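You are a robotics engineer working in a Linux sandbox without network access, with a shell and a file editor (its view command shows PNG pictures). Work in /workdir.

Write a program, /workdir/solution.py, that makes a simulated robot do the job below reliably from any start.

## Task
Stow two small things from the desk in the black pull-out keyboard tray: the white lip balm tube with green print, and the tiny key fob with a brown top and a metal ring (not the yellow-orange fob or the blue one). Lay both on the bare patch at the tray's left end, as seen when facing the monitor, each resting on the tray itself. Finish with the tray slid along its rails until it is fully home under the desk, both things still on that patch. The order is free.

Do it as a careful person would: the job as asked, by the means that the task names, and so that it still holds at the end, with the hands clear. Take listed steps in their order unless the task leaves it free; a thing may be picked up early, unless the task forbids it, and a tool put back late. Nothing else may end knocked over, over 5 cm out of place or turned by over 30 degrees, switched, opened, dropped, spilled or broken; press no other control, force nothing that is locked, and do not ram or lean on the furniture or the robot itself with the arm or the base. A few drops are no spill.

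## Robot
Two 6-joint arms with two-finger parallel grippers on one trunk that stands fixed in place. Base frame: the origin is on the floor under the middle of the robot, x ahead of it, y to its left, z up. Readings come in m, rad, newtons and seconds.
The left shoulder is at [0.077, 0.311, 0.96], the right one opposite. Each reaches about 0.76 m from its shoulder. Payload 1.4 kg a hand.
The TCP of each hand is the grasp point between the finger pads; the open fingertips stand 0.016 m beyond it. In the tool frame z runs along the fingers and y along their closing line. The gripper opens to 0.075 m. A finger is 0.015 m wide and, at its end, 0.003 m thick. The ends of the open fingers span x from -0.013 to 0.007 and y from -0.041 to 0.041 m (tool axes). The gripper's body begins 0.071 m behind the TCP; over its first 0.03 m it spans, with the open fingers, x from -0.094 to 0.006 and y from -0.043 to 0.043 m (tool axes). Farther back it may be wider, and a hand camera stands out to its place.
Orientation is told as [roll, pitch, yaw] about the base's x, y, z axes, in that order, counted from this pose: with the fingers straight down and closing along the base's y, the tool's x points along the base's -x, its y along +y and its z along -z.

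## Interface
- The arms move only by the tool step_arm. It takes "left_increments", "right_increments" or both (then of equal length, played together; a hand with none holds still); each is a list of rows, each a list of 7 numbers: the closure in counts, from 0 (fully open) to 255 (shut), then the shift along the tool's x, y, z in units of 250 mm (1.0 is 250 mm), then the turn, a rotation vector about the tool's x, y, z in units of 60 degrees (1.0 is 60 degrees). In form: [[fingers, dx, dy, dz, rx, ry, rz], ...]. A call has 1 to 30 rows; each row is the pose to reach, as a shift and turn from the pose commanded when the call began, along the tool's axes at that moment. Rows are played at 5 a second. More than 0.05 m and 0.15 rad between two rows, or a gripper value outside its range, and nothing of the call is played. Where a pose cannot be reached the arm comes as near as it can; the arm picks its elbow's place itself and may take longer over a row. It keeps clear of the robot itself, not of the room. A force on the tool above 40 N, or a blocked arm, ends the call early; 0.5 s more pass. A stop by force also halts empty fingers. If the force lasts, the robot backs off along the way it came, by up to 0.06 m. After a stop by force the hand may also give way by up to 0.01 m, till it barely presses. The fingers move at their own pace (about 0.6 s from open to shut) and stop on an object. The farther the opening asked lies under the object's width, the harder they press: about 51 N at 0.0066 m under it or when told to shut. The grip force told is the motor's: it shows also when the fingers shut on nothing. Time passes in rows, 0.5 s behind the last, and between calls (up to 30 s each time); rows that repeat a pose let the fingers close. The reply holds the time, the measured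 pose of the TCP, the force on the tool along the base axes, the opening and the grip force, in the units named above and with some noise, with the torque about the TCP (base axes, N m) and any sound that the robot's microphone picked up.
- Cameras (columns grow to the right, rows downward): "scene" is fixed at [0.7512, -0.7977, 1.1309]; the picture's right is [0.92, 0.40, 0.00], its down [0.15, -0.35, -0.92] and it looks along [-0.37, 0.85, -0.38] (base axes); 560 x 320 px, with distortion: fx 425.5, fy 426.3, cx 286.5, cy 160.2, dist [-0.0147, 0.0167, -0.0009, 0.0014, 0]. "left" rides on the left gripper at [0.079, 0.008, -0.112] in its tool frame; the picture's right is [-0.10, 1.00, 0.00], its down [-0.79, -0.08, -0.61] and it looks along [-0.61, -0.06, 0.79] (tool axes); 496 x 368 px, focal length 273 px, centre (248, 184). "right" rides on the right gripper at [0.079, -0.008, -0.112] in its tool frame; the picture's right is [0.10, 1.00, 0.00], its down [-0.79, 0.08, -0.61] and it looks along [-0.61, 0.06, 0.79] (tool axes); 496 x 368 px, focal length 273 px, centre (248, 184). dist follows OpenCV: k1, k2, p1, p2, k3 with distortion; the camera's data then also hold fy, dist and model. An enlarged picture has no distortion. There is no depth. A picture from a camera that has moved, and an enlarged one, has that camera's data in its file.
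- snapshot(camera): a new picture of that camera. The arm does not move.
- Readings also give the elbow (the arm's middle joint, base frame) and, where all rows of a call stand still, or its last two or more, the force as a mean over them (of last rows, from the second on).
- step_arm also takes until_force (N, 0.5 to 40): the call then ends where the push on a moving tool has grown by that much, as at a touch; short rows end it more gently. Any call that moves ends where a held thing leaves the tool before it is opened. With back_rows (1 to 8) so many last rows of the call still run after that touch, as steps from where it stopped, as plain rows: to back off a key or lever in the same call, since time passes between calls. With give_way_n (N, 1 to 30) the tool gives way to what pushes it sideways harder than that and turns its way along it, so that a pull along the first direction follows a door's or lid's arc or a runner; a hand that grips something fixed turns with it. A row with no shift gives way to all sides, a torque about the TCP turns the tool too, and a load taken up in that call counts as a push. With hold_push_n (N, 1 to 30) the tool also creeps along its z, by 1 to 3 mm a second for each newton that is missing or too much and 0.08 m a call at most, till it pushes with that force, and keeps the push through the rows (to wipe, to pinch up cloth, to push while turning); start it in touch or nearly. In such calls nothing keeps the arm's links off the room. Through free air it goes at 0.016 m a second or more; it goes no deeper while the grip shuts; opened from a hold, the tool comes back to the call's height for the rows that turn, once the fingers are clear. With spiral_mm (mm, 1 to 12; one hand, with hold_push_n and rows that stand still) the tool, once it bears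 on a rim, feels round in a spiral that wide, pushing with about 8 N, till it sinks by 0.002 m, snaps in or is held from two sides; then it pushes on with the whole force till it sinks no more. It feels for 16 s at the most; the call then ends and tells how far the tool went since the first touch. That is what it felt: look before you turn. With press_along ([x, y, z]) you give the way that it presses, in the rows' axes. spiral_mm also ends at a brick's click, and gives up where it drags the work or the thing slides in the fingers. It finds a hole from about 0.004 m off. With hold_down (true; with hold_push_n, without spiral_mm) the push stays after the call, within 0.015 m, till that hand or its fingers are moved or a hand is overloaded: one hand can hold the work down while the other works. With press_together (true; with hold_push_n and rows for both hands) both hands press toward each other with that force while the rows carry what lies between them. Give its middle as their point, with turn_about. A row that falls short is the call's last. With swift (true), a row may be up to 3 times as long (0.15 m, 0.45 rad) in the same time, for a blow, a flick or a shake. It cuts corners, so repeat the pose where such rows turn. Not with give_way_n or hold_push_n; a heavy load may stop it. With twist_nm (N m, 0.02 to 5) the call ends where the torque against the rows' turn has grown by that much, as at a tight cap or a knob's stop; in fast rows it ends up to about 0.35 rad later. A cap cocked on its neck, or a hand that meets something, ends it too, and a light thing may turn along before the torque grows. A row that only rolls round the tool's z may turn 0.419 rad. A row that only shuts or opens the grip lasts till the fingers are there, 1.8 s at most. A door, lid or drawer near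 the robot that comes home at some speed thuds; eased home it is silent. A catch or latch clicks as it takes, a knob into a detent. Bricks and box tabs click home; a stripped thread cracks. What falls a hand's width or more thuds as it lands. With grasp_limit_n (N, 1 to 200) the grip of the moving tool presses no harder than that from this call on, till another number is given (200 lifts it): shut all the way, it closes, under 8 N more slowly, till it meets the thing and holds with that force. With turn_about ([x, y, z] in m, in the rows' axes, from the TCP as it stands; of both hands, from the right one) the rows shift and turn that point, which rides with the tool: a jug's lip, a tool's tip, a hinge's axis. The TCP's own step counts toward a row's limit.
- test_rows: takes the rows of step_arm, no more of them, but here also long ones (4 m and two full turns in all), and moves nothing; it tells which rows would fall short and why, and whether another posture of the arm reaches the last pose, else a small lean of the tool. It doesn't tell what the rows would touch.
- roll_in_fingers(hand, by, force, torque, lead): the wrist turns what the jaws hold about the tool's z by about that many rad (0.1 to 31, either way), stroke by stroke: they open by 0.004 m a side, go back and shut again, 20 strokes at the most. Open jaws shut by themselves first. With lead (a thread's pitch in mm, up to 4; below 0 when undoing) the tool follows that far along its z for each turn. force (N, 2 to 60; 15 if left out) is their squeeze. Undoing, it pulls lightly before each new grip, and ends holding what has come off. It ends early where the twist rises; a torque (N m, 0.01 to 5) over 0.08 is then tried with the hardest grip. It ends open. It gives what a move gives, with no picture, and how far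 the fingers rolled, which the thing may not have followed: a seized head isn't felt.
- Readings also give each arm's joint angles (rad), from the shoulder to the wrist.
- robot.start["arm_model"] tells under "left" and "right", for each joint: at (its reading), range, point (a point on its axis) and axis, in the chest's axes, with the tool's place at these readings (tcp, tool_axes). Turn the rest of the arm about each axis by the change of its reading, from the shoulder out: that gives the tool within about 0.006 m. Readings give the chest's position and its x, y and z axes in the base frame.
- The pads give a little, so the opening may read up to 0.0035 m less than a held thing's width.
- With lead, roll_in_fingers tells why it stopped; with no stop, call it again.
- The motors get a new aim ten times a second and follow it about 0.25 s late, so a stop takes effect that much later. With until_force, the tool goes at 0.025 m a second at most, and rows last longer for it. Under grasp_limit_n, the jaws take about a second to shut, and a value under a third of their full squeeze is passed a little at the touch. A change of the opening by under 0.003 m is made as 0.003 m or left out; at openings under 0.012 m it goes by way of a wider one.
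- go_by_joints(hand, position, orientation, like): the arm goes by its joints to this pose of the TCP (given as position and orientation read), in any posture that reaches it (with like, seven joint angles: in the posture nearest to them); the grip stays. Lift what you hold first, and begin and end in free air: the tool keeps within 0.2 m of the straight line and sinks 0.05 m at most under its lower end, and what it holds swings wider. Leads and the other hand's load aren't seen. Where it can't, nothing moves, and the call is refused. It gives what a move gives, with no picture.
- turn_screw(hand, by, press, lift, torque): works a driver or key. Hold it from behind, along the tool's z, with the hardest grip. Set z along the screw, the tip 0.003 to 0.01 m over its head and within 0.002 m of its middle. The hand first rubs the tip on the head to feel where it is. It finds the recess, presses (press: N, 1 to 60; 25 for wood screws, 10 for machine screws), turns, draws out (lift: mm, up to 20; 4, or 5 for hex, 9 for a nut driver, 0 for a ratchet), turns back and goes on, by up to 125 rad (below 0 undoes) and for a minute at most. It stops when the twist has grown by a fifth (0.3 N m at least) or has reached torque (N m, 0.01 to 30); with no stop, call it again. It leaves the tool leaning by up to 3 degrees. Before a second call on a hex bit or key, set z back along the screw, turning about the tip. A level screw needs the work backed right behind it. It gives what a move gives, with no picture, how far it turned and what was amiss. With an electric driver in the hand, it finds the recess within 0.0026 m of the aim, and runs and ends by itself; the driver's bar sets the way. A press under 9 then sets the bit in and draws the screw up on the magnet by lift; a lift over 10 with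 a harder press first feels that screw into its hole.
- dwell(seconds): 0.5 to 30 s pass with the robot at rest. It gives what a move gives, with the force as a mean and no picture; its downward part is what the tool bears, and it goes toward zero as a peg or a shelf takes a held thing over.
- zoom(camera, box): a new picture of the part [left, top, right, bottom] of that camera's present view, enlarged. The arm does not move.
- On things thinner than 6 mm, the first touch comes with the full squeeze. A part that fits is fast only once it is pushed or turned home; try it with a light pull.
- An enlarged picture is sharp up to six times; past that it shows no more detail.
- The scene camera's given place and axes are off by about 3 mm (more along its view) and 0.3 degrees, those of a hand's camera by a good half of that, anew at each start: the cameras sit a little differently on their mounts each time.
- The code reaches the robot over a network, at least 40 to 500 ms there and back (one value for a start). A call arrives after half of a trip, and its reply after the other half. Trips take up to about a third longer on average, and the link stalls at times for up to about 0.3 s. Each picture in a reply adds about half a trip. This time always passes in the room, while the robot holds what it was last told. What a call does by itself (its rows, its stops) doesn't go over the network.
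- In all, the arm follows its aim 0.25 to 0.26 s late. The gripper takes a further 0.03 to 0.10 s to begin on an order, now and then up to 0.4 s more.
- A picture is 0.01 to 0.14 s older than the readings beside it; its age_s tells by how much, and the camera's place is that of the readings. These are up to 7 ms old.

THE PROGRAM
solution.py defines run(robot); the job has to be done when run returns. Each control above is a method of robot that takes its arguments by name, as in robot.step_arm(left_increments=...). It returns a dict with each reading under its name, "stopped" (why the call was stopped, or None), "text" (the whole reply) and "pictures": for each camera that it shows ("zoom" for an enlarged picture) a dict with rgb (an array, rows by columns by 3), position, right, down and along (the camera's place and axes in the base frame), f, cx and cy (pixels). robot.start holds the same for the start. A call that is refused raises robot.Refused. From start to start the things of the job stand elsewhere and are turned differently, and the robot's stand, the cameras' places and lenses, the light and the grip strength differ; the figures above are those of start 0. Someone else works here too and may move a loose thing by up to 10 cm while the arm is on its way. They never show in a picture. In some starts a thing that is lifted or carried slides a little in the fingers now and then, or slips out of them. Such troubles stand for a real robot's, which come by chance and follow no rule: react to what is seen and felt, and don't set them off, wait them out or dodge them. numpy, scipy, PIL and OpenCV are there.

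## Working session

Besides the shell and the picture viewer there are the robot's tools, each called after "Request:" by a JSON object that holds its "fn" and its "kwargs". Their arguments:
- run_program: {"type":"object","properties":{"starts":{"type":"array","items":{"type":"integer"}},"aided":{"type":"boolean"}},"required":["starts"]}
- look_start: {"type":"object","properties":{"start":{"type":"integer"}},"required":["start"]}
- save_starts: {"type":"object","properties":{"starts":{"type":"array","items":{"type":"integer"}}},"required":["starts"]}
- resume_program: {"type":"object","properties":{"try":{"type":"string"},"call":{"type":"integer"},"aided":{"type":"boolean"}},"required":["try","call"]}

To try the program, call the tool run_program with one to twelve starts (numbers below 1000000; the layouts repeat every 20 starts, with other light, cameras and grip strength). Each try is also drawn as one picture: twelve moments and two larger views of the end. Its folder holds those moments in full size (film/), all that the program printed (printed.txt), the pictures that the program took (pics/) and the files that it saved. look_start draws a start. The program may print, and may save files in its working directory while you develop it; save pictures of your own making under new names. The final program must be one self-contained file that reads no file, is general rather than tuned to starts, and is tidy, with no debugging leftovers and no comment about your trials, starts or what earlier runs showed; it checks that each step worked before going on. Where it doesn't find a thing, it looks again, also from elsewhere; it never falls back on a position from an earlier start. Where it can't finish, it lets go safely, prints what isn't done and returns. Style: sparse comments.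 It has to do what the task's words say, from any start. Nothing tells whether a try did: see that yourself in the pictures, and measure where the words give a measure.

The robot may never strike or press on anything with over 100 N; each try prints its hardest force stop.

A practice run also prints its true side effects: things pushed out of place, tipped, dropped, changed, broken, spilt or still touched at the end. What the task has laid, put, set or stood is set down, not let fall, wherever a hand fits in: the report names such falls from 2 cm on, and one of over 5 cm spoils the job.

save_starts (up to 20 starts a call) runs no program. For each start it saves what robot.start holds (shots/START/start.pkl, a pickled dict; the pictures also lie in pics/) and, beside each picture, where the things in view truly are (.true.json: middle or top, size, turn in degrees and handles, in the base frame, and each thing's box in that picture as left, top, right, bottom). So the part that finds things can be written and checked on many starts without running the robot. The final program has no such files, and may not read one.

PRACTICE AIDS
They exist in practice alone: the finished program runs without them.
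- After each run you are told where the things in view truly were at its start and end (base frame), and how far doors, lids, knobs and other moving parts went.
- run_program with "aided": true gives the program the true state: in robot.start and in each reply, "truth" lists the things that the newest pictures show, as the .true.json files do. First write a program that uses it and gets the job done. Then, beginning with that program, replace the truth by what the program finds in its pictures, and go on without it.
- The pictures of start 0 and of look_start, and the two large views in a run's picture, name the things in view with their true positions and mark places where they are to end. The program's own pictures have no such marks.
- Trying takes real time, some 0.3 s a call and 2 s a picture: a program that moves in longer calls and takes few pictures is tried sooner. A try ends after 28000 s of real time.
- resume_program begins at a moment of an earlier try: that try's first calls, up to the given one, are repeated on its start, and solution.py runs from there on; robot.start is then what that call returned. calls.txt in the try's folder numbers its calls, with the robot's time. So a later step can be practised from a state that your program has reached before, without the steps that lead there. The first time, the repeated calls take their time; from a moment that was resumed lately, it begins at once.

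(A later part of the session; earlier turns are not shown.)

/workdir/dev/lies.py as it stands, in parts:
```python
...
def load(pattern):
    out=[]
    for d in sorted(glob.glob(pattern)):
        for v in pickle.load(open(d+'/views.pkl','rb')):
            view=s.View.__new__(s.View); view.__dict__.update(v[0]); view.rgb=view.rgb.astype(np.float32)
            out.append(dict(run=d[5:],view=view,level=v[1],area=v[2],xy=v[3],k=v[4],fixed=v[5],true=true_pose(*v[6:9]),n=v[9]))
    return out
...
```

```bash
cd /workdir; cmp solution.py dev/final_v4.py && echo same; sed -n 620,1188p solution.py
```

```text
same
        return self.play(*between(start, goal, share * share * (3 - 2 * share)))

    def shift(self, offset, speed=0.08):
        position, rot = self.aim
        return self.move((position + offset, rot), speed)

    def settle(self, goal, tolerance=0.002):
        """The joints are soft: command past the goal till the readings agree with it."""
        for step in range(6):
            (position, rot), (aimed, aimed_rot) = self.pose, self.aim
            error = goal[0] - position
            twist = goal[1] @ rot.T if step < 2 else np.eye(3)  # a wrist at its stop isn't forced
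            if np.abs(error).max() < tolerance and np.linalg.norm(rotvec(twist)) < 0.03:
                break
            if np.linalg.norm(aimed - position) > 0.03 or not self.move((aimed + error, twist @ aimed_rot), 0.06):
                return False
        return True

    def route(self, goal, area):
        """Waypoints of a clear way to the goal: straight, or by one or two poses in the area."""
        start = self.aim
        ends = self.clearance(np.array([start[0], goal[0]]), np.array([start[1], goal[1]]), tips=True)
        if ends[1] < 0.004:
            return None
        wanted = 0.03 if ends[0] < -0.5 else min(0.03, ends.min() - 0.003)

        def room(a, b):
            pairs = [between(p, q, np.linspace(0.07, 0.93, 13)) for p, q in zip(a, b)]
            return self.clearance(*map(np.concatenate, zip(*pairs)), tips=True).reshape(len(pairs), -1).min(1)

        def length(a, b):
            return np.linalg.norm(a[0] - b[0]) + 0.1 * np.linalg.norm(rotvec(a[1] @ b[1].T))

        direct = room([start], [goal])[0]
        if direct >= wanted:
            return [goal]
        random = np.random.default_rng(0)
        places = random.uniform(area[0::2], area[1::2], (1500, 3))
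        outward = places - self.frame.point(self.chain.points[0])
        headings = np.degrees(np.arctan2(outward[:, 1], outward[:, 0])) + random.uniform(-100, 100, len(places))
        rotations = tool(headings, random.uniform(-5, 50, len(places)), random.uniform(-20, 20, len(places)))
        free = np.flatnonzero(self.clearance(places, rotations, tips=True) >= wanted)
        vias = [(places[i], rotations[i]) for i in free]
        vias = sorted(vias, key=lambda via: length(start, via) + length(via, goal))[:200]
        ways = [(direct, [goal])]
        if vias:
            out, home = room([start] * len(vias), vias), room(vias, [goal] * len(vias))
            ways += [(min(a, b), [via, goal]) for a, b, via in zip(out, home, vias)]
            if max(way[0] for way in ways) < wanted:
                roomiest = [np.argsort(-np.minimum(side, wanted), kind="stable")[:12] for side in (out, home)]
                first, second = combinations(*roomiest)
                link = room([vias[i] for i in first], [vias[i] for i in second])
                ways += [(min(out[i], c, home[j]), [vias[i], vias[j], goal]) for i, j, c in zip(first, second, link)]
        best, way = max(ways, key=lambda way: min(way[0], wanted))
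        return way if best >= min(wanted, 0.008) else None

    def travel(self, goal, area=(-0.6, 0.1, -0.3, 0.3, 0.76, 1.12), speed=0.15):
        """Go by a clear way. Where the arm gets in its own way, swing out from the shoulder and try again."""
        for _ in range(3):
            way = self.route(goal, area)
            if way is None:
                return False
            if all(self.move(pose, speed) for pose in way):
                return True
            position, rot = self.aim
            outward = (position - self.frame.point(self.chain.points[0])) * [1, 1, 0]
            wider = not self.reply["stopped"] and self.near(position + 0.05 * outward / np.linalg.norm(outward), rot)
            if not (wider and self.move(wider)):
                return False
        return False

    def set_opening(self, opening, rows=2, **options):
        """A tilted hand rises as it opens, so that its lower finger keeps its height."""
        position, rot = self.aim
        openings = np.append(np.linspace(min(self.width, OPEN), opening, rows)[1:], opening)
        rises = np.maximum(openings - self.width, 0) * abs(rot[2, 1]) * 0.7
        self.opening = opening
        return self.play(position + np.outer(rises, UP), np.tile(rot, (rows, 1, 1)), openings, **options)

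    def lift(self, height):
        position, rot = self.aim
        return self.move((np.append(position[:2], self.pose[0][2] + height + 0.008), rot), 0.08)

    def touch_down(self, lowest, load=()):
        """Go down in small steps till the tool stops following. Returns the height felt by tips or load, or None."""
        heights, pushes = [self.pose[0][2]], [self.force[2]]
        while heights[-1] > lowest and len(heights) < 40:
            if not self.shift(-0.003 * UP):
                return None
            heights.append(self.pose[0][2])
            pushes.append(self.force[2])
            stalled = len(heights) > 3 and heights[-4] - heights[-1] < 0.0025
            if stalled and pushes[-1] > 3.5 and self.aim[0][2] < heights[-1] - 0.009:
                self.shift((heights[-1] + 0.001 - self.aim[0][2]) * UP)
                position, rot = self.pose
                tips = [(x, y * self.width / 2, 0.006) for x in (-0.004, 0.007) for y in (-1, 1)]
                return position[2] + (np.array([*tips, *load]) @ rot[2]).min()
        return None

    def look(self, at=None):
        """A picture from the hand's camera; enlarged round a point if one is given."""
        if at is None:
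            return View(self.robot.snapshot(camera=self.side)["pictures"][self.side], self.frame)
        position, rot = self.pose
        return self.enlarge(self.camera.pixels((at - position) @ rot))

    def enlarge(self, pixel):
        size = self.camera.size
        corner = np.clip(pixel - size / 4, 0, size / 2)
        box = [int(value) for value in (*corner, *(corner + size / 2))]
        return View(self.robot.zoom(camera=self.side, box=box)["pictures"]["zoom"], self.frame)

    def survey(self):
        """A wide picture and, if that is washed out, its parts: enlarged pictures have their own exposure."""
        view = self.look()
        yield view
        if (view.rgb.min(-1) > BURNT).mean() > 0.03:
            for down, across in zip(*combinations([0.25, 0.5], [0.5, 0.25, 0.75])):
                yield self.enlarge(view.size * [across, down])


# ---------------------------------------------------------------- the job

DESK_AREA = (DESK_LEFT - 0.05, 0.07, DESK_FRONT - 0.035, 0.48)
TRAY_AREA = (TRAY_LEFT - 0.03, 0.2, TRAY_FRONT - 0.03, 0.16)
DESK_LOOKOUTS = [(-0.2, 0.04, 0.85), (-0.3, 0.1, 0.85), (-0.1, 0.13, 0.85), (-0.22, 0.2, 0.83), (-0.33, 0.02, 0.83)]
TRAY_LOOKOUTS = [(-0.03, -0.11, 0.635), (-0.04, -0.13, 0.68), (0.0, -0.06, 0.68)]
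LOW_OVER_DESK = (DESK_LEFT + 0.04, -0.02, DESK_FRONT + 0.03, 0.3, DESK_TOP + 0.06, DESK_TOP + 0.09)
LOW_OVER_TRAY = (-0.03, 0.03, -0.07, 0.03, TRAY_TOP + 0.05, TRAY_TOP + 0.09)
BEFORE_TRAY = (-0.05, 0.3, -0.35, -0.05, 0.7, 1.0)
WATCH, REST = (-0.13, -0.03, 0.8), (-0.27, 0.02, 0.88)
HIGH_HOVER, LOW_HOVER = (0.04, 0.05), (0.032, 0.012)
CARRY_HEIGHT = DESK_TOP + 0.053
BEFORE_EDGE, PAST_EDGE = TRAY_FRONT - 0.05, TRAY_FRONT + 0.03
GRIP_FORCE = 20


def gaps(points, others):
    """Least distance, seen from above, from each set of points to the others."""
    return np.linalg.norm(points[..., None, :2] - others[:, :2], axis=-1).min((-1, -2))


def finger_marks(positions, rotations, opening):
    tips = np.array([(x, side * (opening / 2 + 0.004), 0.0) for x in (-0.008, 0.006) for side in (-1, 1)])
    return positions[..., None, :] + tips @ rotations.transpose(0, 2, 1)


def patch_margin(points):
    return (PATCH - np.abs(points[..., :2])).min((-1, -2))


def bearing(axes):
    return np.arctan2(axes[..., 1, 0], axes[..., 0, 0])


class Job:
    def __init__(self, robot):
        self.robot = robot
        self.left, self.right = Arm(robot, "left"), Arm(robot, "right")
        self.things = [Balm(), Fob()]
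        self.seen = {}
        self.lost = {}  # where a thing was last known to be
        self.laid = []  # the things that were set down in the tray, in order
        self.failures = {thing: 0 for thing in self.things}
        self.tray_level = TRAY_TOP + 0.005
        self.holding = False
        self.home, self.doubt = TRAY_FRONT + TRAY_TRAVEL - 0.005, 0.035  # where the pushing fingers should end
        self.drags = [0.0]  # the forces at which the tray has slid
        self.tray_follows = False

    def do(self):
        camera = self.locate_desk()
        self.locate_tray()
        if camera != "scene":  # a hand's camera is too far off to place the tray from afar
            self.right.frame = self.left.frame
        for chances_left in (2, 1, 0):
            while self.unstowed():
                self.stow(min(self.unstowed(), key=self.failures.get))
            self.withdraw_left(WATCH, tool(0, 24))
            pose, height = self.approach_tray()
            if self.undisturbed() or not chances_left:
                self.withdraw_left(REST, tool(20, 15))
                return self.close_tray(pose, height)
            self.withdraw_right()
            for thing in self.things:
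                self.forget(thing)
            for thing in self.things:
                self.search(thing)

    def unstowed(self):
        def stowed(thing):
            seen = self.seen.get(thing)
            if not (seen and seen.in_tray):
                return False
            foot = seen.place(thing.FOOT)
            if self.failures[thing] >= 3:
                return patch_margin(foot.mean(0, keepdims=True)) > 0
            if thing not in self.laid:
                return False
            crowded = thing is self.laid[-1] and gaps(foot, self.neighbour(thing, True)) < 0.003
            return patch_margin(foot) > -0.006 and not crowded  # about what a sighting may be off by

        return [thing for thing in self.things if not stowed(thing)]

    def neighbour(self, thing, in_tray):
        """The other thing's footprint, if it lies on this surface."""
        other = next(t for t in self.things if t is not thing)
        seen = self.seen.get(other)
        return seen.place(other.FOOT) if seen and seen.in_tray == in_tray else np.full((1, 3), 9.0)

    # ------------------------------------------------------------ looking

    def locate_desk(self):
        """Returns the camera that found it."""
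        def pictures():
            yield "scene", self.robot.start["pictures"]["scene"]
            for name, arm in (("scene", self.right), ("left", self.left), ("right", self.right)):
                arm.shift(0.04 * UP)
                yield name, self.robot.snapshot(camera=name)["pictures"][name]

        for camera, picture in pictures():
            frame = find_desk(picture)
            if frame:
                self.left.frame = self.right.frame = frame
                self.withdraw_right()
                return camera
        raise Trouble("the desk wasn't found")

    def withdraw_left(self, place, rot):
        pose = self.left.near(place, rot)
        if not (pose and self.left.travel(pose)):
            raise Trouble("the left hand couldn't make room")

    def withdraw_right(self):
        arm = self.right
        if arm.pose[0][2] < DESK_TOP:
            arm.shift(0.08 * UP - 0.02 * AHEAD)
        if not arm.travel(arm.from_base(np.array([0.25, -0.4, 0.98]), FINGERS_DOWN)):
            raise Trouble("the right hand couldn't make room")

    def reach_lookout(self, place, heading, pitch):
        pose = self.left.near(place, tool(heading, pitch))
        return pose and self.left.travel(pose)

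    def locate_tray(self):
        """Tie the left arm's frame to the tray as its own camera sees it."""
        arm, total = self.left, np.zeros(2)
        for place in [TRAY_LOOKOUTS[i] for i in (0, 0, 1, 0, 1)]:
            shift = find_tray(arm.look()) if self.reach_lookout(place, 90, 5) else None
            if shift is not None:
                total += shift
                arm.frame = arm.frame.shifted(*shift)
                arm.room = np.vstack([DESK, TRAY, CLUTTER - np.repeat([*total, 0.0], 2)])
                if np.linalg.norm(shift) < 0.02:
                    return
        raise Trouble("the tray wasn't found")

    def spot(self, thing, view):
        surfaces = [(DESK_TOP, DESK_AREA), (self.tray_level, TRAY_AREA)]
        found = [thing.find(view, *surface, self.seen.get(thing)) for surface in surfaces]
        seen = max(filter(None, found), key=lambda seen: seen.score, default=None)
        if seen:
            self.seen[thing] = seen
        return seen

    def forget(self, thing):
        if thing in self.seen:
            self.lost[thing] = self.seen.pop(thing).middle

    def glance(self, thing):
        return self.spot(thing, self.left.look(self.seen[thing].middle)) or self.spot(thing, self.left.look())

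    def search(self, thing):
        lookouts = [(place, 70, 15) for place in DESK_LOOKOUTS] + [(place, 90, 5) for place in TRAY_LOOKOUTS]
        if thing in self.lost:
            lookouts.sort(key=lambda lookout: np.linalg.norm(lookout[0] - self.lost[thing] - [-0.02, -0.08, 0.12]))
        lookouts += [(place, heading - 50, pitch) for place, heading, pitch in lookouts]
        views = (view for lookout in lookouts if self.reach_lookout(*lookout) for view in self.left.survey())
        while thing not in self.seen:
            view = next(views, None)
            if view is None:
                raise Trouble(f"the {thing.name} wasn't found")
            for other in self.things:
                if other not in self.seen:
                    self.spot(other, view)
        return self.seen[thing]

    def check(self, thing):
        """Look where a thing that was just set down lies, and its neighbour."""
        view = self.left.look(self.seen[thing].middle)
        for other in self.laid[:-1]:
            self.spot(other, view)
        if not self.spot(thing, view):
            self.forget(thing)
            self.search(thing)

    def side_view(self):
        view = self.left.look(np.array([0.0, -0.01, TRAY_TOP]))
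        return [thing.find(view, TRAY_TOP, TRAY_AREA, self.seen[thing]) for thing in self.things]

    def undisturbed(self):
        """Whether the things, seen from aside, still lie to each other as they did from close by."""
        found = self.side_view()
        if not all(found):
            return False
        first, second = (now.xy - self.seen[thing].xy for thing, now in zip(self.things, found))
        return np.linalg.norm(first - second) < 0.013

    # ------------------------------------------------------------ picking up

    def plan_grasp(self, thing, seen):
        flips, slews, pitches, rolls = combinations([0, 180], thing.SLEWS, np.arange(-8, 45, 4), np.arange(-20, 21, 5))
        headings = np.degrees(seen.angle) + flips + slews
        rotations = tool(headings, pitches, rolls)
        fingers = finger_marks(seen.middle, rotations, AJAR)
        crowding = np.maximum(0.008 - gaps(fingers, self.neighbour(thing, seen.in_tray)), 0)
        turning = np.linalg.norm(rotvec(rotations @ self.left.pose[1].T), axis=1)
        grazing = 0.1 * np.maximum(pitches - 24, 0) ** 2  # a low camera judges distance badly
        cost = (0.5 * np.abs(pitches - thing.PITCH) + grazing + 0.8 * np.abs(rolls) + 0.05 * rolls ** 2
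                + 0.7 * np.abs(slews) + 3 * turning + 3 * np.abs(wrap(np.radians(headings - 55))) + 1000 * crowding)
        return self.left.choose(seen.middle, rotations, cost, [LOW_HOVER, (0.05, 0.0)])

    def hover(self, thing, seen):
        """Bring the fingers just over the thing, looking anew at each stage. Returns where it lies."""
        stage = HIGH_HOVER
        for looks in range(7):
            grasp = self.plan_grasp(thing, seen)
            pose = grasp and (drawn(grasp, *stage) if stage is LOW_HOVER else self.left.near(*drawn(grasp, *stage)))
            if not pose or not self.left.travel(pose):
                return None
            before, seen = seen, self.glance(thing)
            if not seen:
                return None
            moved = np.linalg.norm(seen.xy - before.xy)
            steady = abs(wrap(seen.angle - before.angle, np.pi)) < 0.3
            if stage is LOW_HOVER and moved < 0.02 and (steady or looks > 4):
                return seen
            stage = LOW_HOVER if moved < 0.05 else HIGH_HOVER
        return None

    def straddle(self, thing, seen):
        """Set the fingertips down on either side of the thing. Returns where it lies."""
        arm = self.left
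        grasp = self.plan_grasp(thing, seen)
        if not grasp or not arm.move(drawn(grasp, 0.032)):
            return None
        position, rot = drawn(grasp, 0.022)
        for slack in thing.SLACK + np.array([0.0, 0.0005, 0.002, 0.004]):
            level = arm.settle((position, rot)) and arm.touch_down(seen.level - 0.012)
            if not level:
                return None
            pinch = arm.pose[0]
            found = thing.find(arm.look(pinch), level, pinch[[0, 0, 1, 1]] + [-0.06, 0.06, -0.06, 0.06], seen)
            if not found:  # too dark under the hand, or gone: the grip will tell
                return seen
            seen = self.seen[thing] = found
            along, across, _ = np.abs((seen.middle - pinch) @ spin(bearing(rot)))
            if along < slack and across < 0.006:
                return seen
            if across > 0.015:
                return None
            position = np.append(seen.xy, pinch[2] + 0.011)
            arm.lift(0.025)
        return None

    def grips(self):
        return 0.009 < self.left.width < 0.023

    def pick(self, thing):
        """Returns the thing's axes and footprint as held, in the tool's frame, or None."""
        arm = self.left
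        if arm.opening != AJAR:
            arm.set_opening(AJAR)
        seen = self.hover(thing, self.search(thing))
        seen = seen and self.straddle(thing, seen)
        if not seen:
            return None
        if abs(arm.pose[1][2, 1]) > 0.15:  # a tilted hand gets lower once its fingers are nearly shut
            arm.set_opening(SNUG)
            arm.touch_down(seen.level - 0.012)
        pinch, rot = arm.pose
        axes = spin(seen.angle + wrap(bearing(rot) - seen.angle, np.pi / 2))  # the jaws turn it square
        self.laid = [other for other in self.laid if other is not thing]
        arm.set_opening(SHUT, grasp_limit_n=GRIP_FORCE)
        self.holding = self.grips()
        foot = seen.lie.point(thing.FOOT) + [(seen.middle - pinch) @ axes[:, 0], 0.0, -PINCH_HEIGHT]
        return (rot.T @ axes, foot @ axes.T @ rot) if self.holding else None

    # ------------------------------------------------------------ setting down

    def plan_place(self, thing, held_axes, held_foot):
        headings, pitches, rolls, spots = combinations(
            np.arange(-30, 121, 10), np.arange(0, 49, 4), np.arange(-12, 29, 4), np.arange(len(thing.SPOTS)))
        rotations = tool(headings, pitches, rolls)
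        foot = held_foot @ rotations.transpose(0, 2, 1)
        dip = -PINCH_HEIGHT - foot[..., 2].min(1)  # what hangs lower than the fingertips would touch first
        middles = (foot.min(1) + foot.max(1))[:, :2] / 2
        positions = np.column_stack([thing.SPOTS[spots] - middles, np.full(len(foot), TRAY_TOP + PINCH_HEIGHT)])
        foot = foot + positions[:, None]
        there = self.neighbour(thing, True)
        to_come = [Sighting(*t.SPOTS[0], np.pi / 2, TRAY_TOP).place(t.FOOT) for t in self.unstowed() if t is not thing]
        fingers = finger_marks(positions, rotations, PARTED)
        gap = np.minimum(gaps(foot, np.vstack([there] + to_come)), gaps(fingers, there) + 0.002)
        margin = patch_margin(foot)
        depth = np.maximum(positions[:, 1] + 0.035, 0)  # near the desk's edge it would be hard to get at again
        cost = (thing.awkwardness(rotations @ held_axes) + 0.4 * np.abs(rolls) + 400 * depth + 1000 * np.maximum(dip, 0)
                + 900 * np.maximum(0.019 - gap, 0) + 600 * np.maximum(0.02 - margin, 0)
                + 4000 * np.maximum(0.012 - np.minimum(gap, margin), 0))
        return self.left.choose(positions, rotations, cost, [(up, 0.0) for up in (0.05, 0.08, 0.11, 0.17)])

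    def carry(self, place):
        """Stay low over the desk, and never over the floor beside the tray."""
        arm = self.left
        position, rot = arm.pose
        if position[2] > HALFWAY:
            if not (arm.lift(CARRY_HEIGHT - position[2]) and self.grips()):
                return False
            edge = arm.near((-0.015, DESK_FRONT + 0.03, CARRY_HEIGHT + 0.012), place[1])
            above = np.append(place[0][:2], CARRY_HEIGHT), place[1]
            if not (edge and arm.travel(edge, LOW_OVER_DESK) and arm.move(above)):
                return False
        elif not (arm.lift(0.04) and self.grips() and arm.travel(drawn(place, 0.06), LOW_OVER_TRAY)):
            return False
        return arm.move(drawn(place, 0.045)) and arm.settle(drawn(place, 0.034), 0.003) and self.grips()

    def let_go(self):
        """Set down what is held, part the fingers slowly and lift them straight up."""
        arm = self.left
        position, rot = arm.pose
        if self.holding and self.grips():
            level = DESK_TOP if position[1] > DESK_FRONT and position[2] > HALFWAY else TRAY_TOP
            arm.move((np.append(position[:2], min(position[2], level + 0.04)), rot), 0.06)
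            arm.touch_down(level - 0.012)
        self.holding = False
        if arm.opening < PARTED:
            arm.set_opening(PARTED, rows=6)
        arm.lift(0.045)

    def stow(self, thing):
        if self.failures[thing] >= 7:
            raise Trouble(f"too many tries at the {thing.name}")
        held = self.pick(thing)
        place = held and self.plan_place(thing, *held)
        level = place and self.carry(place) and self.left.touch_down(TRAY_TOP - 0.012, held[1])
        if level and self.grips():
            self.holding = False
            self.let_go()
            self.seen[thing] = Sighting(*place[0][:2], bearing(place[1] @ held[0]), level, lie=self.seen[thing].lie)
            self.tray_level = level
            self.laid.append(thing)
            self.check(thing)
        else:
            thing.upset = True
            self.forget(thing)
            if held:
                self.lost[thing] = self.left.pose[0]
            self.let_go()
            self.search(thing)
        self.failures[thing] += thing in self.unstowed()

    # ------------------------------------------------------------ the tray

    def plan_push(self):
        """The pose of the shut fingers for each y and z on the way; they level out to pass under the desk."""
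        def pose(x, first, last, y, z):
            share = np.clip((y - TRAY_FRONT) / (TRAY_TRAVEL - 0.02), 0, 1)
            return np.stack(np.broadcast_arrays(x, y, z), -1), tool(90, first + share * (last - first))

        options = combinations(np.arange(0.02, 0.21, 0.02), np.arange(40, 65, 4), np.arange(69, 88, 3))
        fixed = np.vstack([DESK, CLUTTER])
        for spare in (0.02, 0.0, -0.015):
            ys = np.linspace(BEFORE_EDGE, TRAY_FRONT + TRAY_TRAVEL + spare, 8)
            room = np.min([self.right.clearance(*pose(*options, y, TRAY_TOP), stretch=True, room=fixed) for y in ys], 0)
            best = np.argmax(np.minimum(room, 0.035) - 0.02 * np.abs(options[0] - 0.08) + 1e-4 * options[1])
            if room[best] > 0.008:
                return lambda y, z: pose(*(values[best] for values in options), y, z)
        raise Trouble("the tray is out of reach")

    def feel_tray(self):
        """The height at which to push the tray's thin front edge, felt from above beside the keyboard."""
        arm = self.right
        for _ in range(3):
            spot = arm.near((0.025, TRAY_FRONT + 0.02, TRAY_TOP + 0.045), tool(90, 45))
            if not (spot and arm.travel(drawn(spot, 0.06), BEFORE_TRAY) and arm.move(spot) and arm.settle(spot, 0.003)):
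                raise Trouble("the right hand didn't get to the tray")
            level = arm.touch_down(TRAY_TOP - 0.03)
            arm.lift(0.02 if level else 0.08)
            if level:
                return level - 0.005
            arm.frame = arm.frame.shifted(0.0, 0.025)  # the fingers went down in front of it
        raise Trouble("the tray's edge wasn't felt")

    def watch_tray(self, marks, y):
        """The things ride on the tray: they show if it follows the fingers, and so where these should end."""
        moves = [now.y - mark.y for now, mark in zip(self.side_view(), marks) if now and mark]
        slid = min(moves, key=lambda move: abs(y - move - TRAY_FRONT + 0.01), default=None)
        self.tray_follows = slid > 0.008 if moves else -self.right.force[1] > 7
        if moves and self.tray_follows:
            self.home, self.doubt = y - slid + TRAY_TRAVEL + 0.001, 0.016
        return self.tray_follows

    def push(self, pose, height, marks):
        """Push on till the tray stands at its stop. False if the fingers miss or lose its edge, or it sticks."""
        arm, step, still, touching = self.right, 0.006, 0, False
        for _ in range(100):
            aimed, before = arm.aim[0], arm.pose[0]
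            # The soft arm gives way downward under the push: aim higher by a share of its lag.
            rise = np.interp(aimed[1] - before[1], [0.0, 0.025, 0.125], [0.0, 0.017, 0.045]) + height - before[2]
            goal = np.array([aimed[0], aimed[1] + step, height + rise]), pose(before[1] + step, height)[1]
            went = arm.move(goal, 1.3 * step)
            _, y, z = arm.pose[0]
            lag, force = arm.aim[0][1] - y, -arm.force[1]
            if went and abs(z - height) > 0.012 or lag > 0.11 or y > self.home + 0.05:
                return False
            if not touching and lag > 0.0075:
                touching, height = True, z - 0.003  # bearing down a little, the fingers push lengthwise, like a strut
            if not self.tray_follows and y > PAST_EDGE and not self.watch_tray(marks, y):
                return False
            still = 0 if y - before[1] > 0.4 * step else still + 1
            under_way = not still and y > self.home - TRAY_TRAVEL + 0.012
            if under_way and force > np.median(self.drags[-7:]) - 5:
                self.drags.append(force)
            strain = np.linalg.norm(arm.force)
            at_stop = still and (force > np.median(self.drags[-7:]) + max(8.5 - 1.5 * still, 4) or strain > 30)
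            short = self.home - self.doubt - y
            if not went or strain > 37 or at_stop and short < 0:
                return short < 0
            step = 0.02 if under_way and short > 0.025 else 0.006 if short > 0.008 else 0.003
        return False

    def approach_tray(self):
        """Set the right hand's shut fingers before the tray's edge. Returns their way and their height."""
        arm = self.right
        arm.set_opening(SHUT, grasp_limit_n=GRIP_FORCE)
        height, pose = self.feel_tray(), self.plan_push()
        ready = pose(BEFORE_EDGE, height)
        if not (arm.move(drawn(ready, 0.04)) and arm.move(ready, 0.06) and arm.settle(ready)):
            raise Trouble("the right hand didn't get before the tray")
        return pose, height

    def close_tray(self, pose, height):
        arm, marks = self.right, self.side_view()
        for _ in range(8):
            closed = self.push(pose, height, marks)
            _, y, z = arm.pose[0]
            back = y - 0.045
            if y > PAST_EDGE and not self.tray_follows:  # they passed over it
                back, height = BEFORE_EDGE, height - 0.01
            elif abs(height - z) > 0.008:
                height += 0.004 * np.sign(height - z)
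            ready = pose(back, height)
            arm.move(pose(back, z), 0.06)
            if closed or not (arm.move(ready, 0.06) and arm.settle(ready)):
                break
        arm.move(pose(min(back - 0.02, TRAY_FRONT + 0.07), height))
        if not closed:
            raise Trouble("the tray didn't slide all the way")


def run(robot):
    job = Job(robot)
    try:
        job.do()
        print("Done: the key fob and the lip balm lie on the patch, and the tray is home.")
    except (Trouble, robot.Refused) as trouble:
        undone = [f"the {thing.name} isn't stowed" for thing in job.unstowed()] + ["the tray isn't home"]
        print(f"Not done ({trouble}): {', '.join(undone)}.")
        if job.holding:
            job.let_go()
```

View /workdir/runs/038_start3009/film.png

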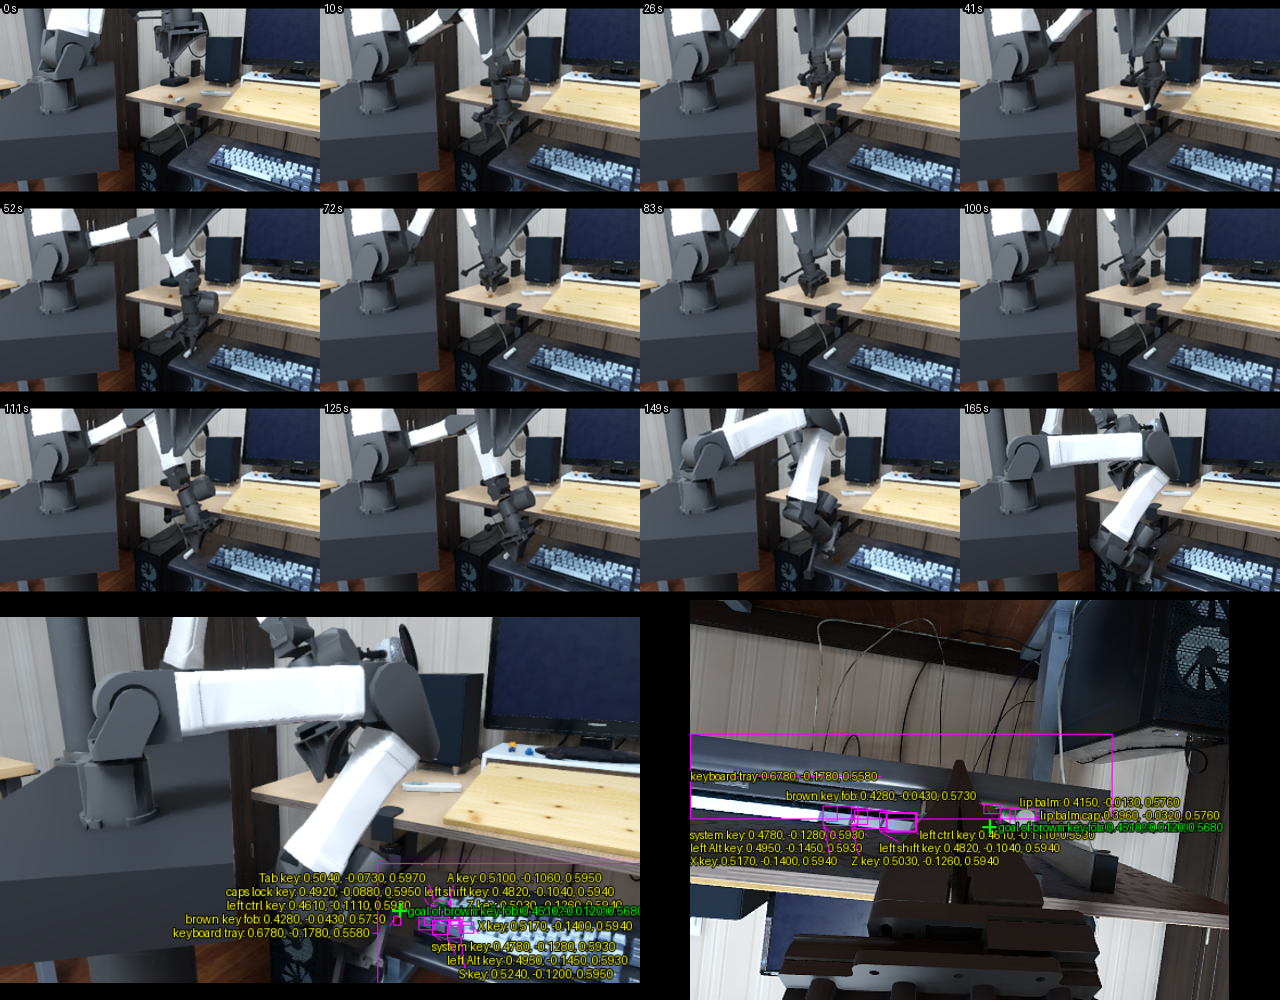

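```bash
cd /workdir; tail -50 runs/038_start3009/calls.txt; ls runs/038_start3009 runs/038_start3009/pics | head -80; cat dev/build.sh; ls dev; ls runs | grep -E 'start([0-9]*[02468])?9$'
```

```text
92 111.3 s step_arm
93 112.1 s step_arm
94 112.8 s step_arm
95 113.6 s step_arm
96 114.3 s step_arm
97 115.1 s step_arm
98 115.9 s step_arm
99 116.6 s step_arm
100 117.4 s step_arm
101 118.1 s step_arm
102 118.9 s step_arm
103 119.6 s step_arm
104 120.4 s step_arm
105 121.2 s step_arm
106 121.9 s step_arm
107 122.9 s step_arm
108 125.0 s step_arm
109 126.6 s step_arm
110 126.7 s zoom
111 129.9 s step_arm
112 134.2 s step_arm
113 139.5 s step_arm
114 140.8 s step_arm
115 141.6 s step_arm
116 142.4 s step_arm
117 143.1 s step_arm
118 143.9 s step_arm
119 144.6 s step_arm
120 145.4 s step_arm
121 146.2 s step_arm
122 146.9 s step_arm
123 147.7 s step_arm
124 148.4 s step_arm
125 149.2 s step_arm
126 149.9 s step_arm
127 150.7 s step_arm
128 151.5 s step_arm
129 152.2 s step_arm
130 153.0 s step_arm
131 153.7 s step_arm
132 154.5 s step_arm
133 155.2 s step_arm
134 156.0 s step_arm
135 156.8 s step_arm
136 157.7 s step_arm
137 158.9 s step_arm
138 161.2 s step_arm
139 163.0 s step_arm
140 163.9 s step_arm
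141 164.9 s step_arm
runs/038_start3009:
calls.txt
film
film.png
pics
printed.txt
solution.py

runs/038_start3009/pics:
000_left.json
000_left.png
000_right.json
000_right.png
000_scene.json
000_scene.png
005_left.json
005_left.png
009_left.json
009_left.png
011_zoom.json
011_zoom.png
013_zoom.json
013_zoom.png
031_zoom.json
031_zoom.png
060_zoom.json
060_zoom.png
065_zoom.json
065_zoom.png
067_zoom.json
067_zoom.png
088_zoom.json
088_zoom.png
102_zoom.json
102_zoom.png
131_zoom.json
131_zoom.png
#!/bin/bash
cd /workdir/dev
if [ "$1" = final ]; then cat p0_head.py p1_furniture.py p2_things.py p3_arm.py p4_job.py > ../solution.py
else cat p0_head.py p1_furniture.py p2_things.py p3_arm.py p4_job.py wrap.py > ../solution.py; fi
python -m py_compile ../solution.py && wc -l ../solution.py
cat p0_head.py p1_furniture.py p2_things.py p3_arm.py p4_job.py > /tmp/cursol.py
bak1
bak2
bak3
bak4
base.py
build.sh
carryerr.py
cmpfob.py
desk2.py
deskcol.py
e1.py
e2.py
e3.py
e4.py
evalfind.py
evallies.py
expo.py
final_v1.py
final_v2.py
final_v3.py
final_v4.py
geo.py
judge.py
lib.py
lies.py
mont.py
monte.py
p0_head.py
p1_furniture.py
p2_things.py
p3_arm.py
p4_job.py
placeerr.py
plans.py
pushstat.py
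raw.py
showbalm.py
showdesk.py
showfob.py
showlies.py
stressdesk.py
stressthings.py
sub.py
touch.py
wrap.py
011_start9
014_start9
019_start109
020_start109
021_start309
029_start829
030_start829
035_start829
036_start829
038_start3009
```

```bash
cd /workdir; cat dev/wrap.py; cp solution.py dev/final_v4_copy.py; tail -30 runs/019_start109/printed.txt | cut -c1-260; echo ......; grep -n "right" runs/020_start109/printed.txt | tail -70 | cut -c1-240 | head -50
```

```text
# ---- development logging
import pickle, time, traceback
np.set_printoptions(precision=4, suppress=True, linewidth=200)
_LOG = []
_VIEWS = []
_S = {}
def _truth(name):
    t = _S.get("truth") or []
    if isinstance(t, dict): t = t.get("things", [])
    f = _S["job"].left.frame
    out = None
    for x in t:
        if x["name"] == name and "centre" in x:
            out = [f.point(x["centre"]), x.get("yaw"), x.get("tilt"), x.get("now")]
    return out
def _t():
    fb, f, b, c = (_truth(n) for n in ("brown key fob's button", "brown key fob", "lip balm", "lip balm cap"))
    s = ""
    if f: s += f" |fob {fb[0] if fb else f[0]} yaw {(f[1]-45+180)%360-180:.0f} tilt {f[2]}" + (f" btn {fb[3]}" if fb and abs(fb[3])>0.0005 else "")
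    if b and c: s += f" |balm {b[0]*0.74+c[0]*0.26} yaw {np.degrees(np.arctan2(*(b[0]-c[0])[1::-1])):.0f} tilt {b[2]}"
    return s
def _ang(rot):
    h, p, r = Rotation.from_matrix(rot @ FINGERS_DOWN).as_euler("ZYX", degrees=True)
    return f"({h:.0f},{-p:.0f},{-r:.0f})"
def _fmt(v):
    if isinstance(v, Sighting): return f"S({v.x:.4f} {v.y:.4f} {np.degrees(wrap(v.angle)):.0f} lv{v.level:.4f} sc{v.score:.2f} L{Fob.LIES.index(v.lie)})"
    if isinstance(v, tuple) and len(v) == 2 and getattr(v[1], "shape", 0) == (3, 3): return f"{v[0]}{_ang(v[1])}"
    if isinstance(v, Thing): return v.name
    if isinstance(v, View): return "view"
    if isinstance(v, np.ndarray) and v.ndim > 1: return "arr"
    return str(v)[:80]
_DROPS = False
_FAULT = None
_REPICK = False
_TUMBLE = 0
def _drop_now(s, name, kw):
    job = _S["job"]
    if not _DROPS: return None
    if "plan" not in _S:
        rng = np.random.default_rng(int(abs(s.start["left_position"][0]) * 1e4))
        _S["plan"] = [(int(rng.integers(2, 6)), rng.uniform(0.3, 1.0)) for _ in range(2)]; _S["k"] = 0; _S["done"] = set()
    if not job.holding: _S["k"] = 0; return None
    _S["k"] += 1
    which = len(job.laid)
    if which < 2 and which not in _S["done"] and _S["k"] + 1 == _S["plan"][which][0] and "left_increments" in kw:
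        _S["done"].add(which); return _S["plan"][which][1]
class _Proxy:
    def __init__(s, robot):
        s.r, s.start, s.Refused, s.n = robot, robot.start, robot.Refused, 0
        _S["truth"] = robot.start.get("truth"); _LOG.append(("start", {}, robot.start, None))
    def __getattr__(s, name):
        def call(**kw):
            drop = _drop_now(s, name, kw)
            if drop:
                rows = [list(x) for x in kw["left_increments"]]
                rows = rows[:max(1, int(len(rows) * drop))]
                rows = rows[:28] + [[165] + rows[:28][-1][1:]] * 2
                s.r.step_arm(left_increments=rows)
                r = dict(s.r.step_arm(left_increments=[[255, 0, 0, 0, 0, 0, 0]] * 2)); r["stopped"] = "dev drop"
                print("   !! dev drop at", _S["job"].left.frame.point(r["left_position"]))
            else:
                r = getattr(s.r, name)(**kw)
            s.n += 1; _S["n"] = s.n
            if r.get("truth"): _S["truth"] = r["truth"]
            _S["clock"] = r.get("clock", _S.get("clock"))
            f = _S["job"].left.frame
            _LOG.append((name, kw, r, (f.origin, f.axes)))
            extra = [l for l in r["text"].split("\n") if l.startswith(("heard", "stopped")) or "short" in l or "reach" in l]
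            if extra: print("   !!", s.n, extra)
            return r
        return call
def _spy(cls, name, state=False, truth=False):
    f = getattr(cls, name)
    def g(self, *a, **k):
        t = time.process_time(); r = f(self, *a, **k); t = time.process_time() - t
        arm = self if isinstance(self, Arm) else None
        st = f" @{_fmt(arm.pose)} d{np.round((arm.aim[0]-arm.pose[0])*1000)} F{np.round(arm.force)} w{arm.width}" if state else ""
        print(f"[{_S.get('n',0)} t{_S.get('clock',0)}] {name}({', '.join(_fmt(x) for x in a[:2] if not isinstance(x, np.ndarray) or x.size<4)}) -> {_fmt(r)}{st}{_t() if truth else ''}" + (f" cpu{t:.1f}" if t > 1 else ""))
        return r
    setattr(cls, name, g)
for _n in ("travel", "settle", "touch_down", "set_opening"): _spy(Arm, _n, True, _n in ("touch_down", "set_opening"))
for _n in ("spot", "check", "straddle", "let_go", "undisturbed"): _spy(Job, _n, truth=True)
for _n in ("plan_place", "carry", "locate_tray", "hover", "feel_tray", "watch_tray", "push", "search", "pick", "withdraw_right"): _spy(Job, _n)
_find_tray = find_tray
def find_tray(view):
    r = _find_tray(view)
    print("find_tray", r, match(view, greyness(view.rgb), CORNER_PATTERN, TRAY_TOP, (TRAY_LEFT, TRAY_FRONT), np.radians(np.arange(-8, 9)), 0.06, 0.001))
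    return r
_find = Thing.find
def _f(self, view, level, area, known=None):
    r = _find(self, view, level, area, known)
    if r and self.name == 'key fob': _VIEWS.append((view, level, area, r.xy, Fob.LIES.index(r.lie), area[1] - area[0] < 0.13, _S.get('truth'), _S['job'].left.frame.origin, _S['job'].left.frame.axes, _S['n']))
    if level == TRAY_TOP: print("   aside", self.name, _fmt(r))
    return r
Thing.find = _f
_init = Job.__init__
def _i(self, robot): _S["job"] = self; _init(self, robot)
Job.__init__ = _i
_move = Arm.move
def _m(self, *a, **k):
    r = _move(self, *a, **k)
    if self.side == "right" and self.pose[0][2] < 0.62:
        t = _truth("keyboard tray")
        print(f"  push [{_S['n']}] @{_fmt(self.pose)} d{np.round((self.aim[0]-self.pose[0])*1000)} F{np.round(self.force)} tray {t[3] if t else None}")
    return r
Arm.move = _m
_check = Job.check
def _c(self, thing):
    _check(self, thing)
    if _REPICK and thing.name == "lip balm" and not _S.get("re"):
        _S["re"] = True; self.laid.remove(thing)
Job.check = _c
_carry = Job.carry
def _ca(self, place):
    arm = self.left
    if _TUMBLE and len(self.laid) == 1 and _S.get("tumbles", 0) < _TUMBLE:
        _S["tumbles"] = _S.get("tumbles", 0) + 1
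        rng = _S.setdefault("rng", np.random.default_rng(int(abs(self.robot.start["left_position"][0]) * 1e4) + 1))
        arm.lift(0.05)
        pose = arm.near((-0.22, 0.17, 0.765), tool(rng.uniform(0, 90), rng.uniform(-12, 55), rng.uniform(-35, 35)))
        arm.travel(pose); arm.set_opening(PARTED, rows=2); arm.set_opening(PARTED, rows=4)
        self.failures[self.things[1]] = -1
        print("   !! tumbled", _t().split("|balm")[0])
        return False
    return _carry(self, place)
Job.carry = _ca
_feel = Job.feel_tray
def _fe(self):
    if _FAULT == "near" and not _S.get("f"): _S["f"] = 1; self.right.frame = self.right.frame.shifted(0, -0.045)
    if _FAULT == "far" and not _S.get("f"): _S["f"] = 1; self.right.frame = self.right.frame.shifted(0, 0.025)
    return _feel(self) + (0.022 if _FAULT == "high" else 0)
Job.feel_tray = _fe
_run = run
_FAULTS = {35503353: 'near', 33603107: 'high', 26604074: 'far', 32003348: 'blind', 26603296: 'blind', 31003657: 'high'}
_find_desk = find_desk
def find_desk(p):
    return None if _FAULT == "blind" and p["rgb"].shape[1] == 560 else _find_desk(p)
def run(robot):
    global _FAULT
    _FAULT = _FAULTS.get(round(robot.start['left_position'][0]*1e4)+100000*round(robot.start['right_position'][0]*1e3)); print("fault", _FAULT)
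    try:
        import contextlib, io
        buf = io.StringIO()
        try:
            with contextlib.redirect_stdout(buf):
                _run(_Proxy(robot))
        finally:
            open("trace.txt", "w").write(buf.getvalue())
            print("\n".join([l.split(" |")[0][:110] for l in buf.getvalue().split("\n") if l.startswith(("   !!", "Done", "Not done")) or "-> False" in l or ("-> None" in l and not any(k in l for k in ("let_go", "locate_", "check(", "spot(", "withdraw")))][-8:])[-700:])
        for x in (robot.start.get("truth") or []):
            if "top" in x and x["name"] == "keyboard tray": print("true origin in final frame", _S["job"].left.frame.point(x["top"]))
    except Exception:
        traceback.print_exc(); print(traceback.format_exc())
    finally:
        pickle.dump(_LOG, open("log.pkl", "wb"))
        pickle.dump([({k: (x.astype(np.uint8) if k == "rgb" else x) for k, x in v[0].__dict__.items()}, *v[1:]) for v in _VIEWS], open("views.pkl", "wb"))
[137 t171.9] settle([ 0.04  -0.153  0.547](90,52,0)) -> False @[ 0.0381 -0.1558  0.5432](89,51,-1) d[14. 20. 1
Not done (the right hand didn't get before the tray): the tray isn't home.
......
```

```bash
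cd /workdir; rm dev/final_v4_copy.py; tail -14 runs/019_start109/trace.txt | cut -c1-220; cd dev; python3 - <<'E'
import pickle,numpy as np
np.set_printoptions(precision=3,suppress=True,linewidth=200)
L=pickle.load(open('../runs/019_start109/log.pkl','rb'))
print(L[0][2]['arm_model']['right']['range'])
for i in range(len(L)-7,len(L)):
    n,kw,r,f=L[i]
    print(i,n,np.array(r['right_joint angles']),np.array(r['right_position']),np.array(r['right_force']),np.array(r['right_moment']),r['stopped'])
print(L[-1][2]['text'])
E
cp ../solution.py /tmp/keep.py; ./build.sh
```

```text
  push [128] @[ 0.0276 -0.0941  0.5603](90,46,1) d[ -3.  -4. -10.] F[-1. -4. 10.] tray None
  push [129] @[ 0.0263 -0.0975  0.5612](90,46,0) d[-1. -0.  0.] F[ 0.  0. -6.] tray None
[129 t162.4] touch_down(0.5559999999999999) -> 0.5520197641960176 @[ 0.0263 -0.0975  0.5612](90,46,0) d[-1. -0.  0.] F[ 0.  0. -6.] w0.0
  push [130] @[ 0.0247 -0.0996  0.5871](90,45,0) d[0. 2. 2.] F[ 0. -0. -4.] tray None
[130 t163.6] feel_tray() -> 0.5470197641960176
  push [131] @[ 0.0411 -0.1508  0.5894](90,52,-0) d[-1. -2. -2.] F[0. 2. 0.] tray None
  push [132] @[ 0.0378 -0.1563  0.5468](89,51,-1) d[2. 3. 0.] F[1. 1. 2.] tray None
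  push [133] @[ 0.0376 -0.1562  0.5436](89,51,-1) d[5. 7. 4.] F[3. 1. 3.] tray None
  push [134] @[ 0.0373 -0.1569  0.5431](89,51,-1) d[ 7. 10.  8.] F[1. 2. 0.] tray None
  push [135] @[ 0.0374 -0.1568  0.543 ](89,51,-1) d[10. 14. 12.] F[ 2.  2. -1.] tray None
  push [136] @[ 0.0382 -0.156   0.5431](89,51,-1) d[12. 17. 16.] F[3. 2. 2.] tray None
  push [137] @[ 0.0381 -0.1558  0.5432](89,51,-1) d[14. 20. 19.] F[2. 4. 3.] tray None
[137 t171.9] settle([ 0.04  -0.153  0.547](90,52,0)) -> False @[ 0.0381 -0.1558  0.5432](89,51,-1) d[14. 20. 19.] F[2. 4. 3.] w0.0
Not done (the right hand didn't get before the tray): the tray isn't home.
[[-2.58309, 3.01942], [-1.53589, 2.05949], [0.0, 0.0], [0.03491, 3.05433], [-1.53589, 1.53589], [0.03491, 3.10669], [-2.05949, 2.05949]]
131 step_arm [ 0.225  1.337  0.     2.368 -1.389  1.131 -0.377] [ 0.377 -0.17   0.595] [1.4 1.3 0.2] [ 0.03  0.12 -0.05] None
132 step_arm [ 0.225  1.497  0.     2.241 -1.396  1.129 -0.377] [ 0.371 -0.171  0.552] [1.4 0.4 1.8] [-0.04  0.26 -0.04] None
133 step_arm [ 0.225  1.51   0.     2.231 -1.398  1.127 -0.377] [ 0.371 -0.171  0.549] [ 2.5 -1.1  3.4] [-0.06  0.43 -0.04] None
134 step_arm [ 0.225  1.513  0.     2.231 -1.4    1.129 -0.379] [ 0.37  -0.171  0.549] [2.1 0.1 0. ] [-0.1   0.49  0.02] None
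135 step_arm [ 0.223  1.513  0.     2.229 -1.4    1.129 -0.377] [ 0.37  -0.171  0.548] [ 2.4  0.2 -1. ] [-0.11  0.55 -0.05] None
136 step_arm [ 0.223  1.513  0.     2.229 -1.401  1.129 -0.382] [ 0.372 -0.171  0.549] [ 3.9 -0.5  1.8] [-0.19  0.83 -0.02] None
137 step_arm [ 0.223  1.515  0.     2.227 -1.403  1.127 -0.382] [ 0.372 -0.171  0.549] [4.2 1.4 2.7] [-0.24  1.05 -0.08] None
clock: 171.9
left_position: [0.3241, 0.0676, 0.8086]
left_orientation: [-0.005, -0.421, -0.78]
left_force: [1.2, -1.5, -0.9]
left_moment: [-0.03, 0.04, -0.06]
left_gripper_width: 0.0321
left_finger_force: 0.0
left_joint angles: [0.714, 0.319, 0.0, 2.203, 0.201, 1.538, -0.061]
left_elbow: [0.138, 0.233, 1.2109]
right_position: [0.3717, -0.171, 0.5487]
right_orientation: [0.014, -0.892, 0.789]
right_force: [4.2, 1.4, 2.7]
right_moment: [-0.24, 1.05, -0.08]
right_gripper_width: 0.0
right_finger_force: 10.6
right_joint angles: [0.223, 1.515, 0.0, 2.227, -1.403, 1.127, -0.382]
right_elbow: [0.3372, -0.2368, 0.9751]
right joints allow a turn about the tool's z of: [2.443, 0.0]
chest position: [0.0, 0.0001, 0.9599]
chest axes: [[1.0, 0.0, 0.0], [0.0, 1.0, 0.0], [0.0, 0.0, 1.0]]
1346 ../solution.py
```

Request:
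{"fn": "resume_program", "kwargs": {"try": "038_start3009", "call": 141}}

```text
start 3009: the program ran to its end; ended at 165 s after 0 calls; force stops 0; side effects: none; picture: runs/039_start3009/film.png
truly, at the start (base frame, m): lip balm middle [0.432, 0.205, 0.715], turned -45.0 degrees; keyboard tray top [0.451, -0.013, 0.568], turned -45.0 degrees; brown key fob middle [0.391, 0.272, 0.712], turned -61.0 degrees; keyboard tray middle [0.678, -0.178, 0.558], slid to 0.24 (shut 0.0, open 0.24); brown key fob's button middle [0.406, 0.267, 0.72], slid to -0.0 (shut 0.0, open 0.004); lip balm cap middle [0.413, 0.186, 0.715], turned -45.0 degrees; white remote's on button middle [0.573, 0.283, 0.723], slid to -0.0 (shut 0.0, open 0.001); white remote's cooler button middle [0.588, 0.269, 0.723], slid to -0.0 (shut 0.0, open 0.001); white remote's warmer button middle [0.593, 0.286, 0.723], slid to -0.0 (shut 0.0, open 0.001); microphone boom middle [0.506, 0.563, 1.003], turned to -0.0 degrees (shut 0.0, open 35.0); white remote control middle [0.624, 0.267, 0.715], turned 72.0 degrees; left clamp knob middle [0.477, 0.127, 0.637], turned to 0.0 degrees (shut 0.0, open 90.0); microphone stand middle [0.501, 0.562, 0.834], turned -45.0 degrees; left ctrl key middle [0.461, -0.111, 0.593], slid to -0.0 (shut 0.0, open 0.004); left shift key middle [0.482, -0.104, 0.594], slid to -0.0 (shut 0.0, open 0.004); system key middle [0.478, -0.128, 0.593], slid to -0.0 (shut 0.0, open 0.004)
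truly, at the end (base frame, m): lip balm middle [0.415, -0.013, 0.576], turned -45.0 degrees; keyboard tray top [0.451, -0.012, 0.568], turned -45.0 degrees; brown key fob middle [0.428, -0.043, 0.573], turned -145.0 degrees; keyboard tray middle [0.678, -0.178, 0.558], slid to 0.24 (shut 0.0, open 0.24); left ctrl key middle [0.461, -0.111, 0.593], slid to -0.0 (shut 0.0, open 0.004); brown key fob's button middle [0.424, -0.058, 0.581], slid to -0.0 (shut 0.0, open 0.004); system key middle [0.478, -0.128, 0.593], slid to -0.0 (shut 0.0, open 0.004); lip balm cap middle [0.396, -0.032, 0.576], turned -45.0 degrees; left shift key middle [0.482, -0.104, 0.594], slid to -0.0 (shut 0.0, open 0.004); left Alt key middle [0.495, -0.145, 0.593], slid to -0.0 (shut 0.0, open 0.004); Z key middle [0.503, -0.126, 0.594], slid to -0.0 (shut 0.0, open 0.004); caps lock key middle [0.492, -0.088, 0.595], slid to -0.0 (shut 0.0, open 0.004); X key middle [0.517, -0.14, 0.594], slid to -0.0 (shut 0.0, open 0.004); A key middle [0.51, -0.106, 0.595], slid to -0.0 (shut 0.0, open 0.004); S key middle [0.524, -0.12, 0.595], slid to -0.0 (shut 0.0, open 0.004); Tab key middle [0.504, -0.073, 0.597], slid to -0.0 (shut 0.0, open 0.004)
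truly, parts that move: keyboard tray slides from 0 (shut) to 240 (open) mm: 240 at the start, 240 to 240 on the way, 240 at the end; brown key fob's button slides from 0 (shut) to 4 (open) mm: -0 at the start, -0 to -0 on the way, -0 at the end; white remote's on button slides from 0 (shut) to 1 (open) mm: -0 at the start, -0 to -0 on the way, -0 at the end; white remote's cooler button slides from 0 (shut) to 1 (open) mm: -0 at the start, -0 to -0 on the way, -0 at the end; white remote's warmer button slides from 0 (shut) to 1 (open) mm: -0 at the start, -0 to -0 on the way, -0 at the end; microphone boom turns from 0 (shut) to 35 (open) degrees: -0 at the start, -0 to -0 on the way, -0 at the end; left clamp knob turns from 0 (shut) to 90 (open) degrees: 0 at the start, 0 to 0 on the way, 0 at the end; left ctrl key slides from 0 (shut) to 4 (open) mm: -0 at the start, -0 to -0 on the way, -0 at the end
fault None

Traceback (most recent call last):
  File "solution.py", line 1336, in run
    _run(_Proxy(robot))
    ~~~~^^^^^^^^^^^^^^^
  File "solution.py", line 1180, in run
    job = Job(robot)
  File "solution.py", line 1287, in _i
    def _i(self, robot): _S["job"] = self; _init(self, robot)
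                                           ~~~~~^^^^^^^^^^^^^
  File "solution.py", line 778, in __init__
    self.left, self.right = Arm(robot, "left"), Arm(robot, "right")
                            ~~~^^^^^^^^^^^^^^^
  File "solution.py", line 519, in __init__
    self.camera = View(robot.start["pictures"][side], Frame(tcp + rot @ PINCH, rot))
                       ~~~~~~~~~~~~~~~~~~~~~~~^^^^^^
KeyError: 'left'
Traceback (most recent call last):
  File "solution.py", line 1336, in run
    _run(_Proxy(robot))
    ~~~~^^^^^^^^^^^^^^^
  File "solution.py", line 1180, in run
    job = Job(robot)
  File "solution.py", line 1287, in _i
    def _i(self, robot): _S["job"] = self; _init(self, robot)
                                           ~~~~~^^^^^^^^^^^^^
  File "solution.py", line 778, in __init__
    self.left, self.right = Arm(robot, "left"), Arm(robot, "right")
                            ~~~^^^^^^^^^^^^^^^
  File "solution.py", line 519, in __init__
    self.camera = View(robot.start["pictures"][side], Frame(tcp + rot @ PINCH, rot))
                       ~~~~~~~~~~~~~~~~~~~~~~~^^^^^^
KeyError: 'left'
```

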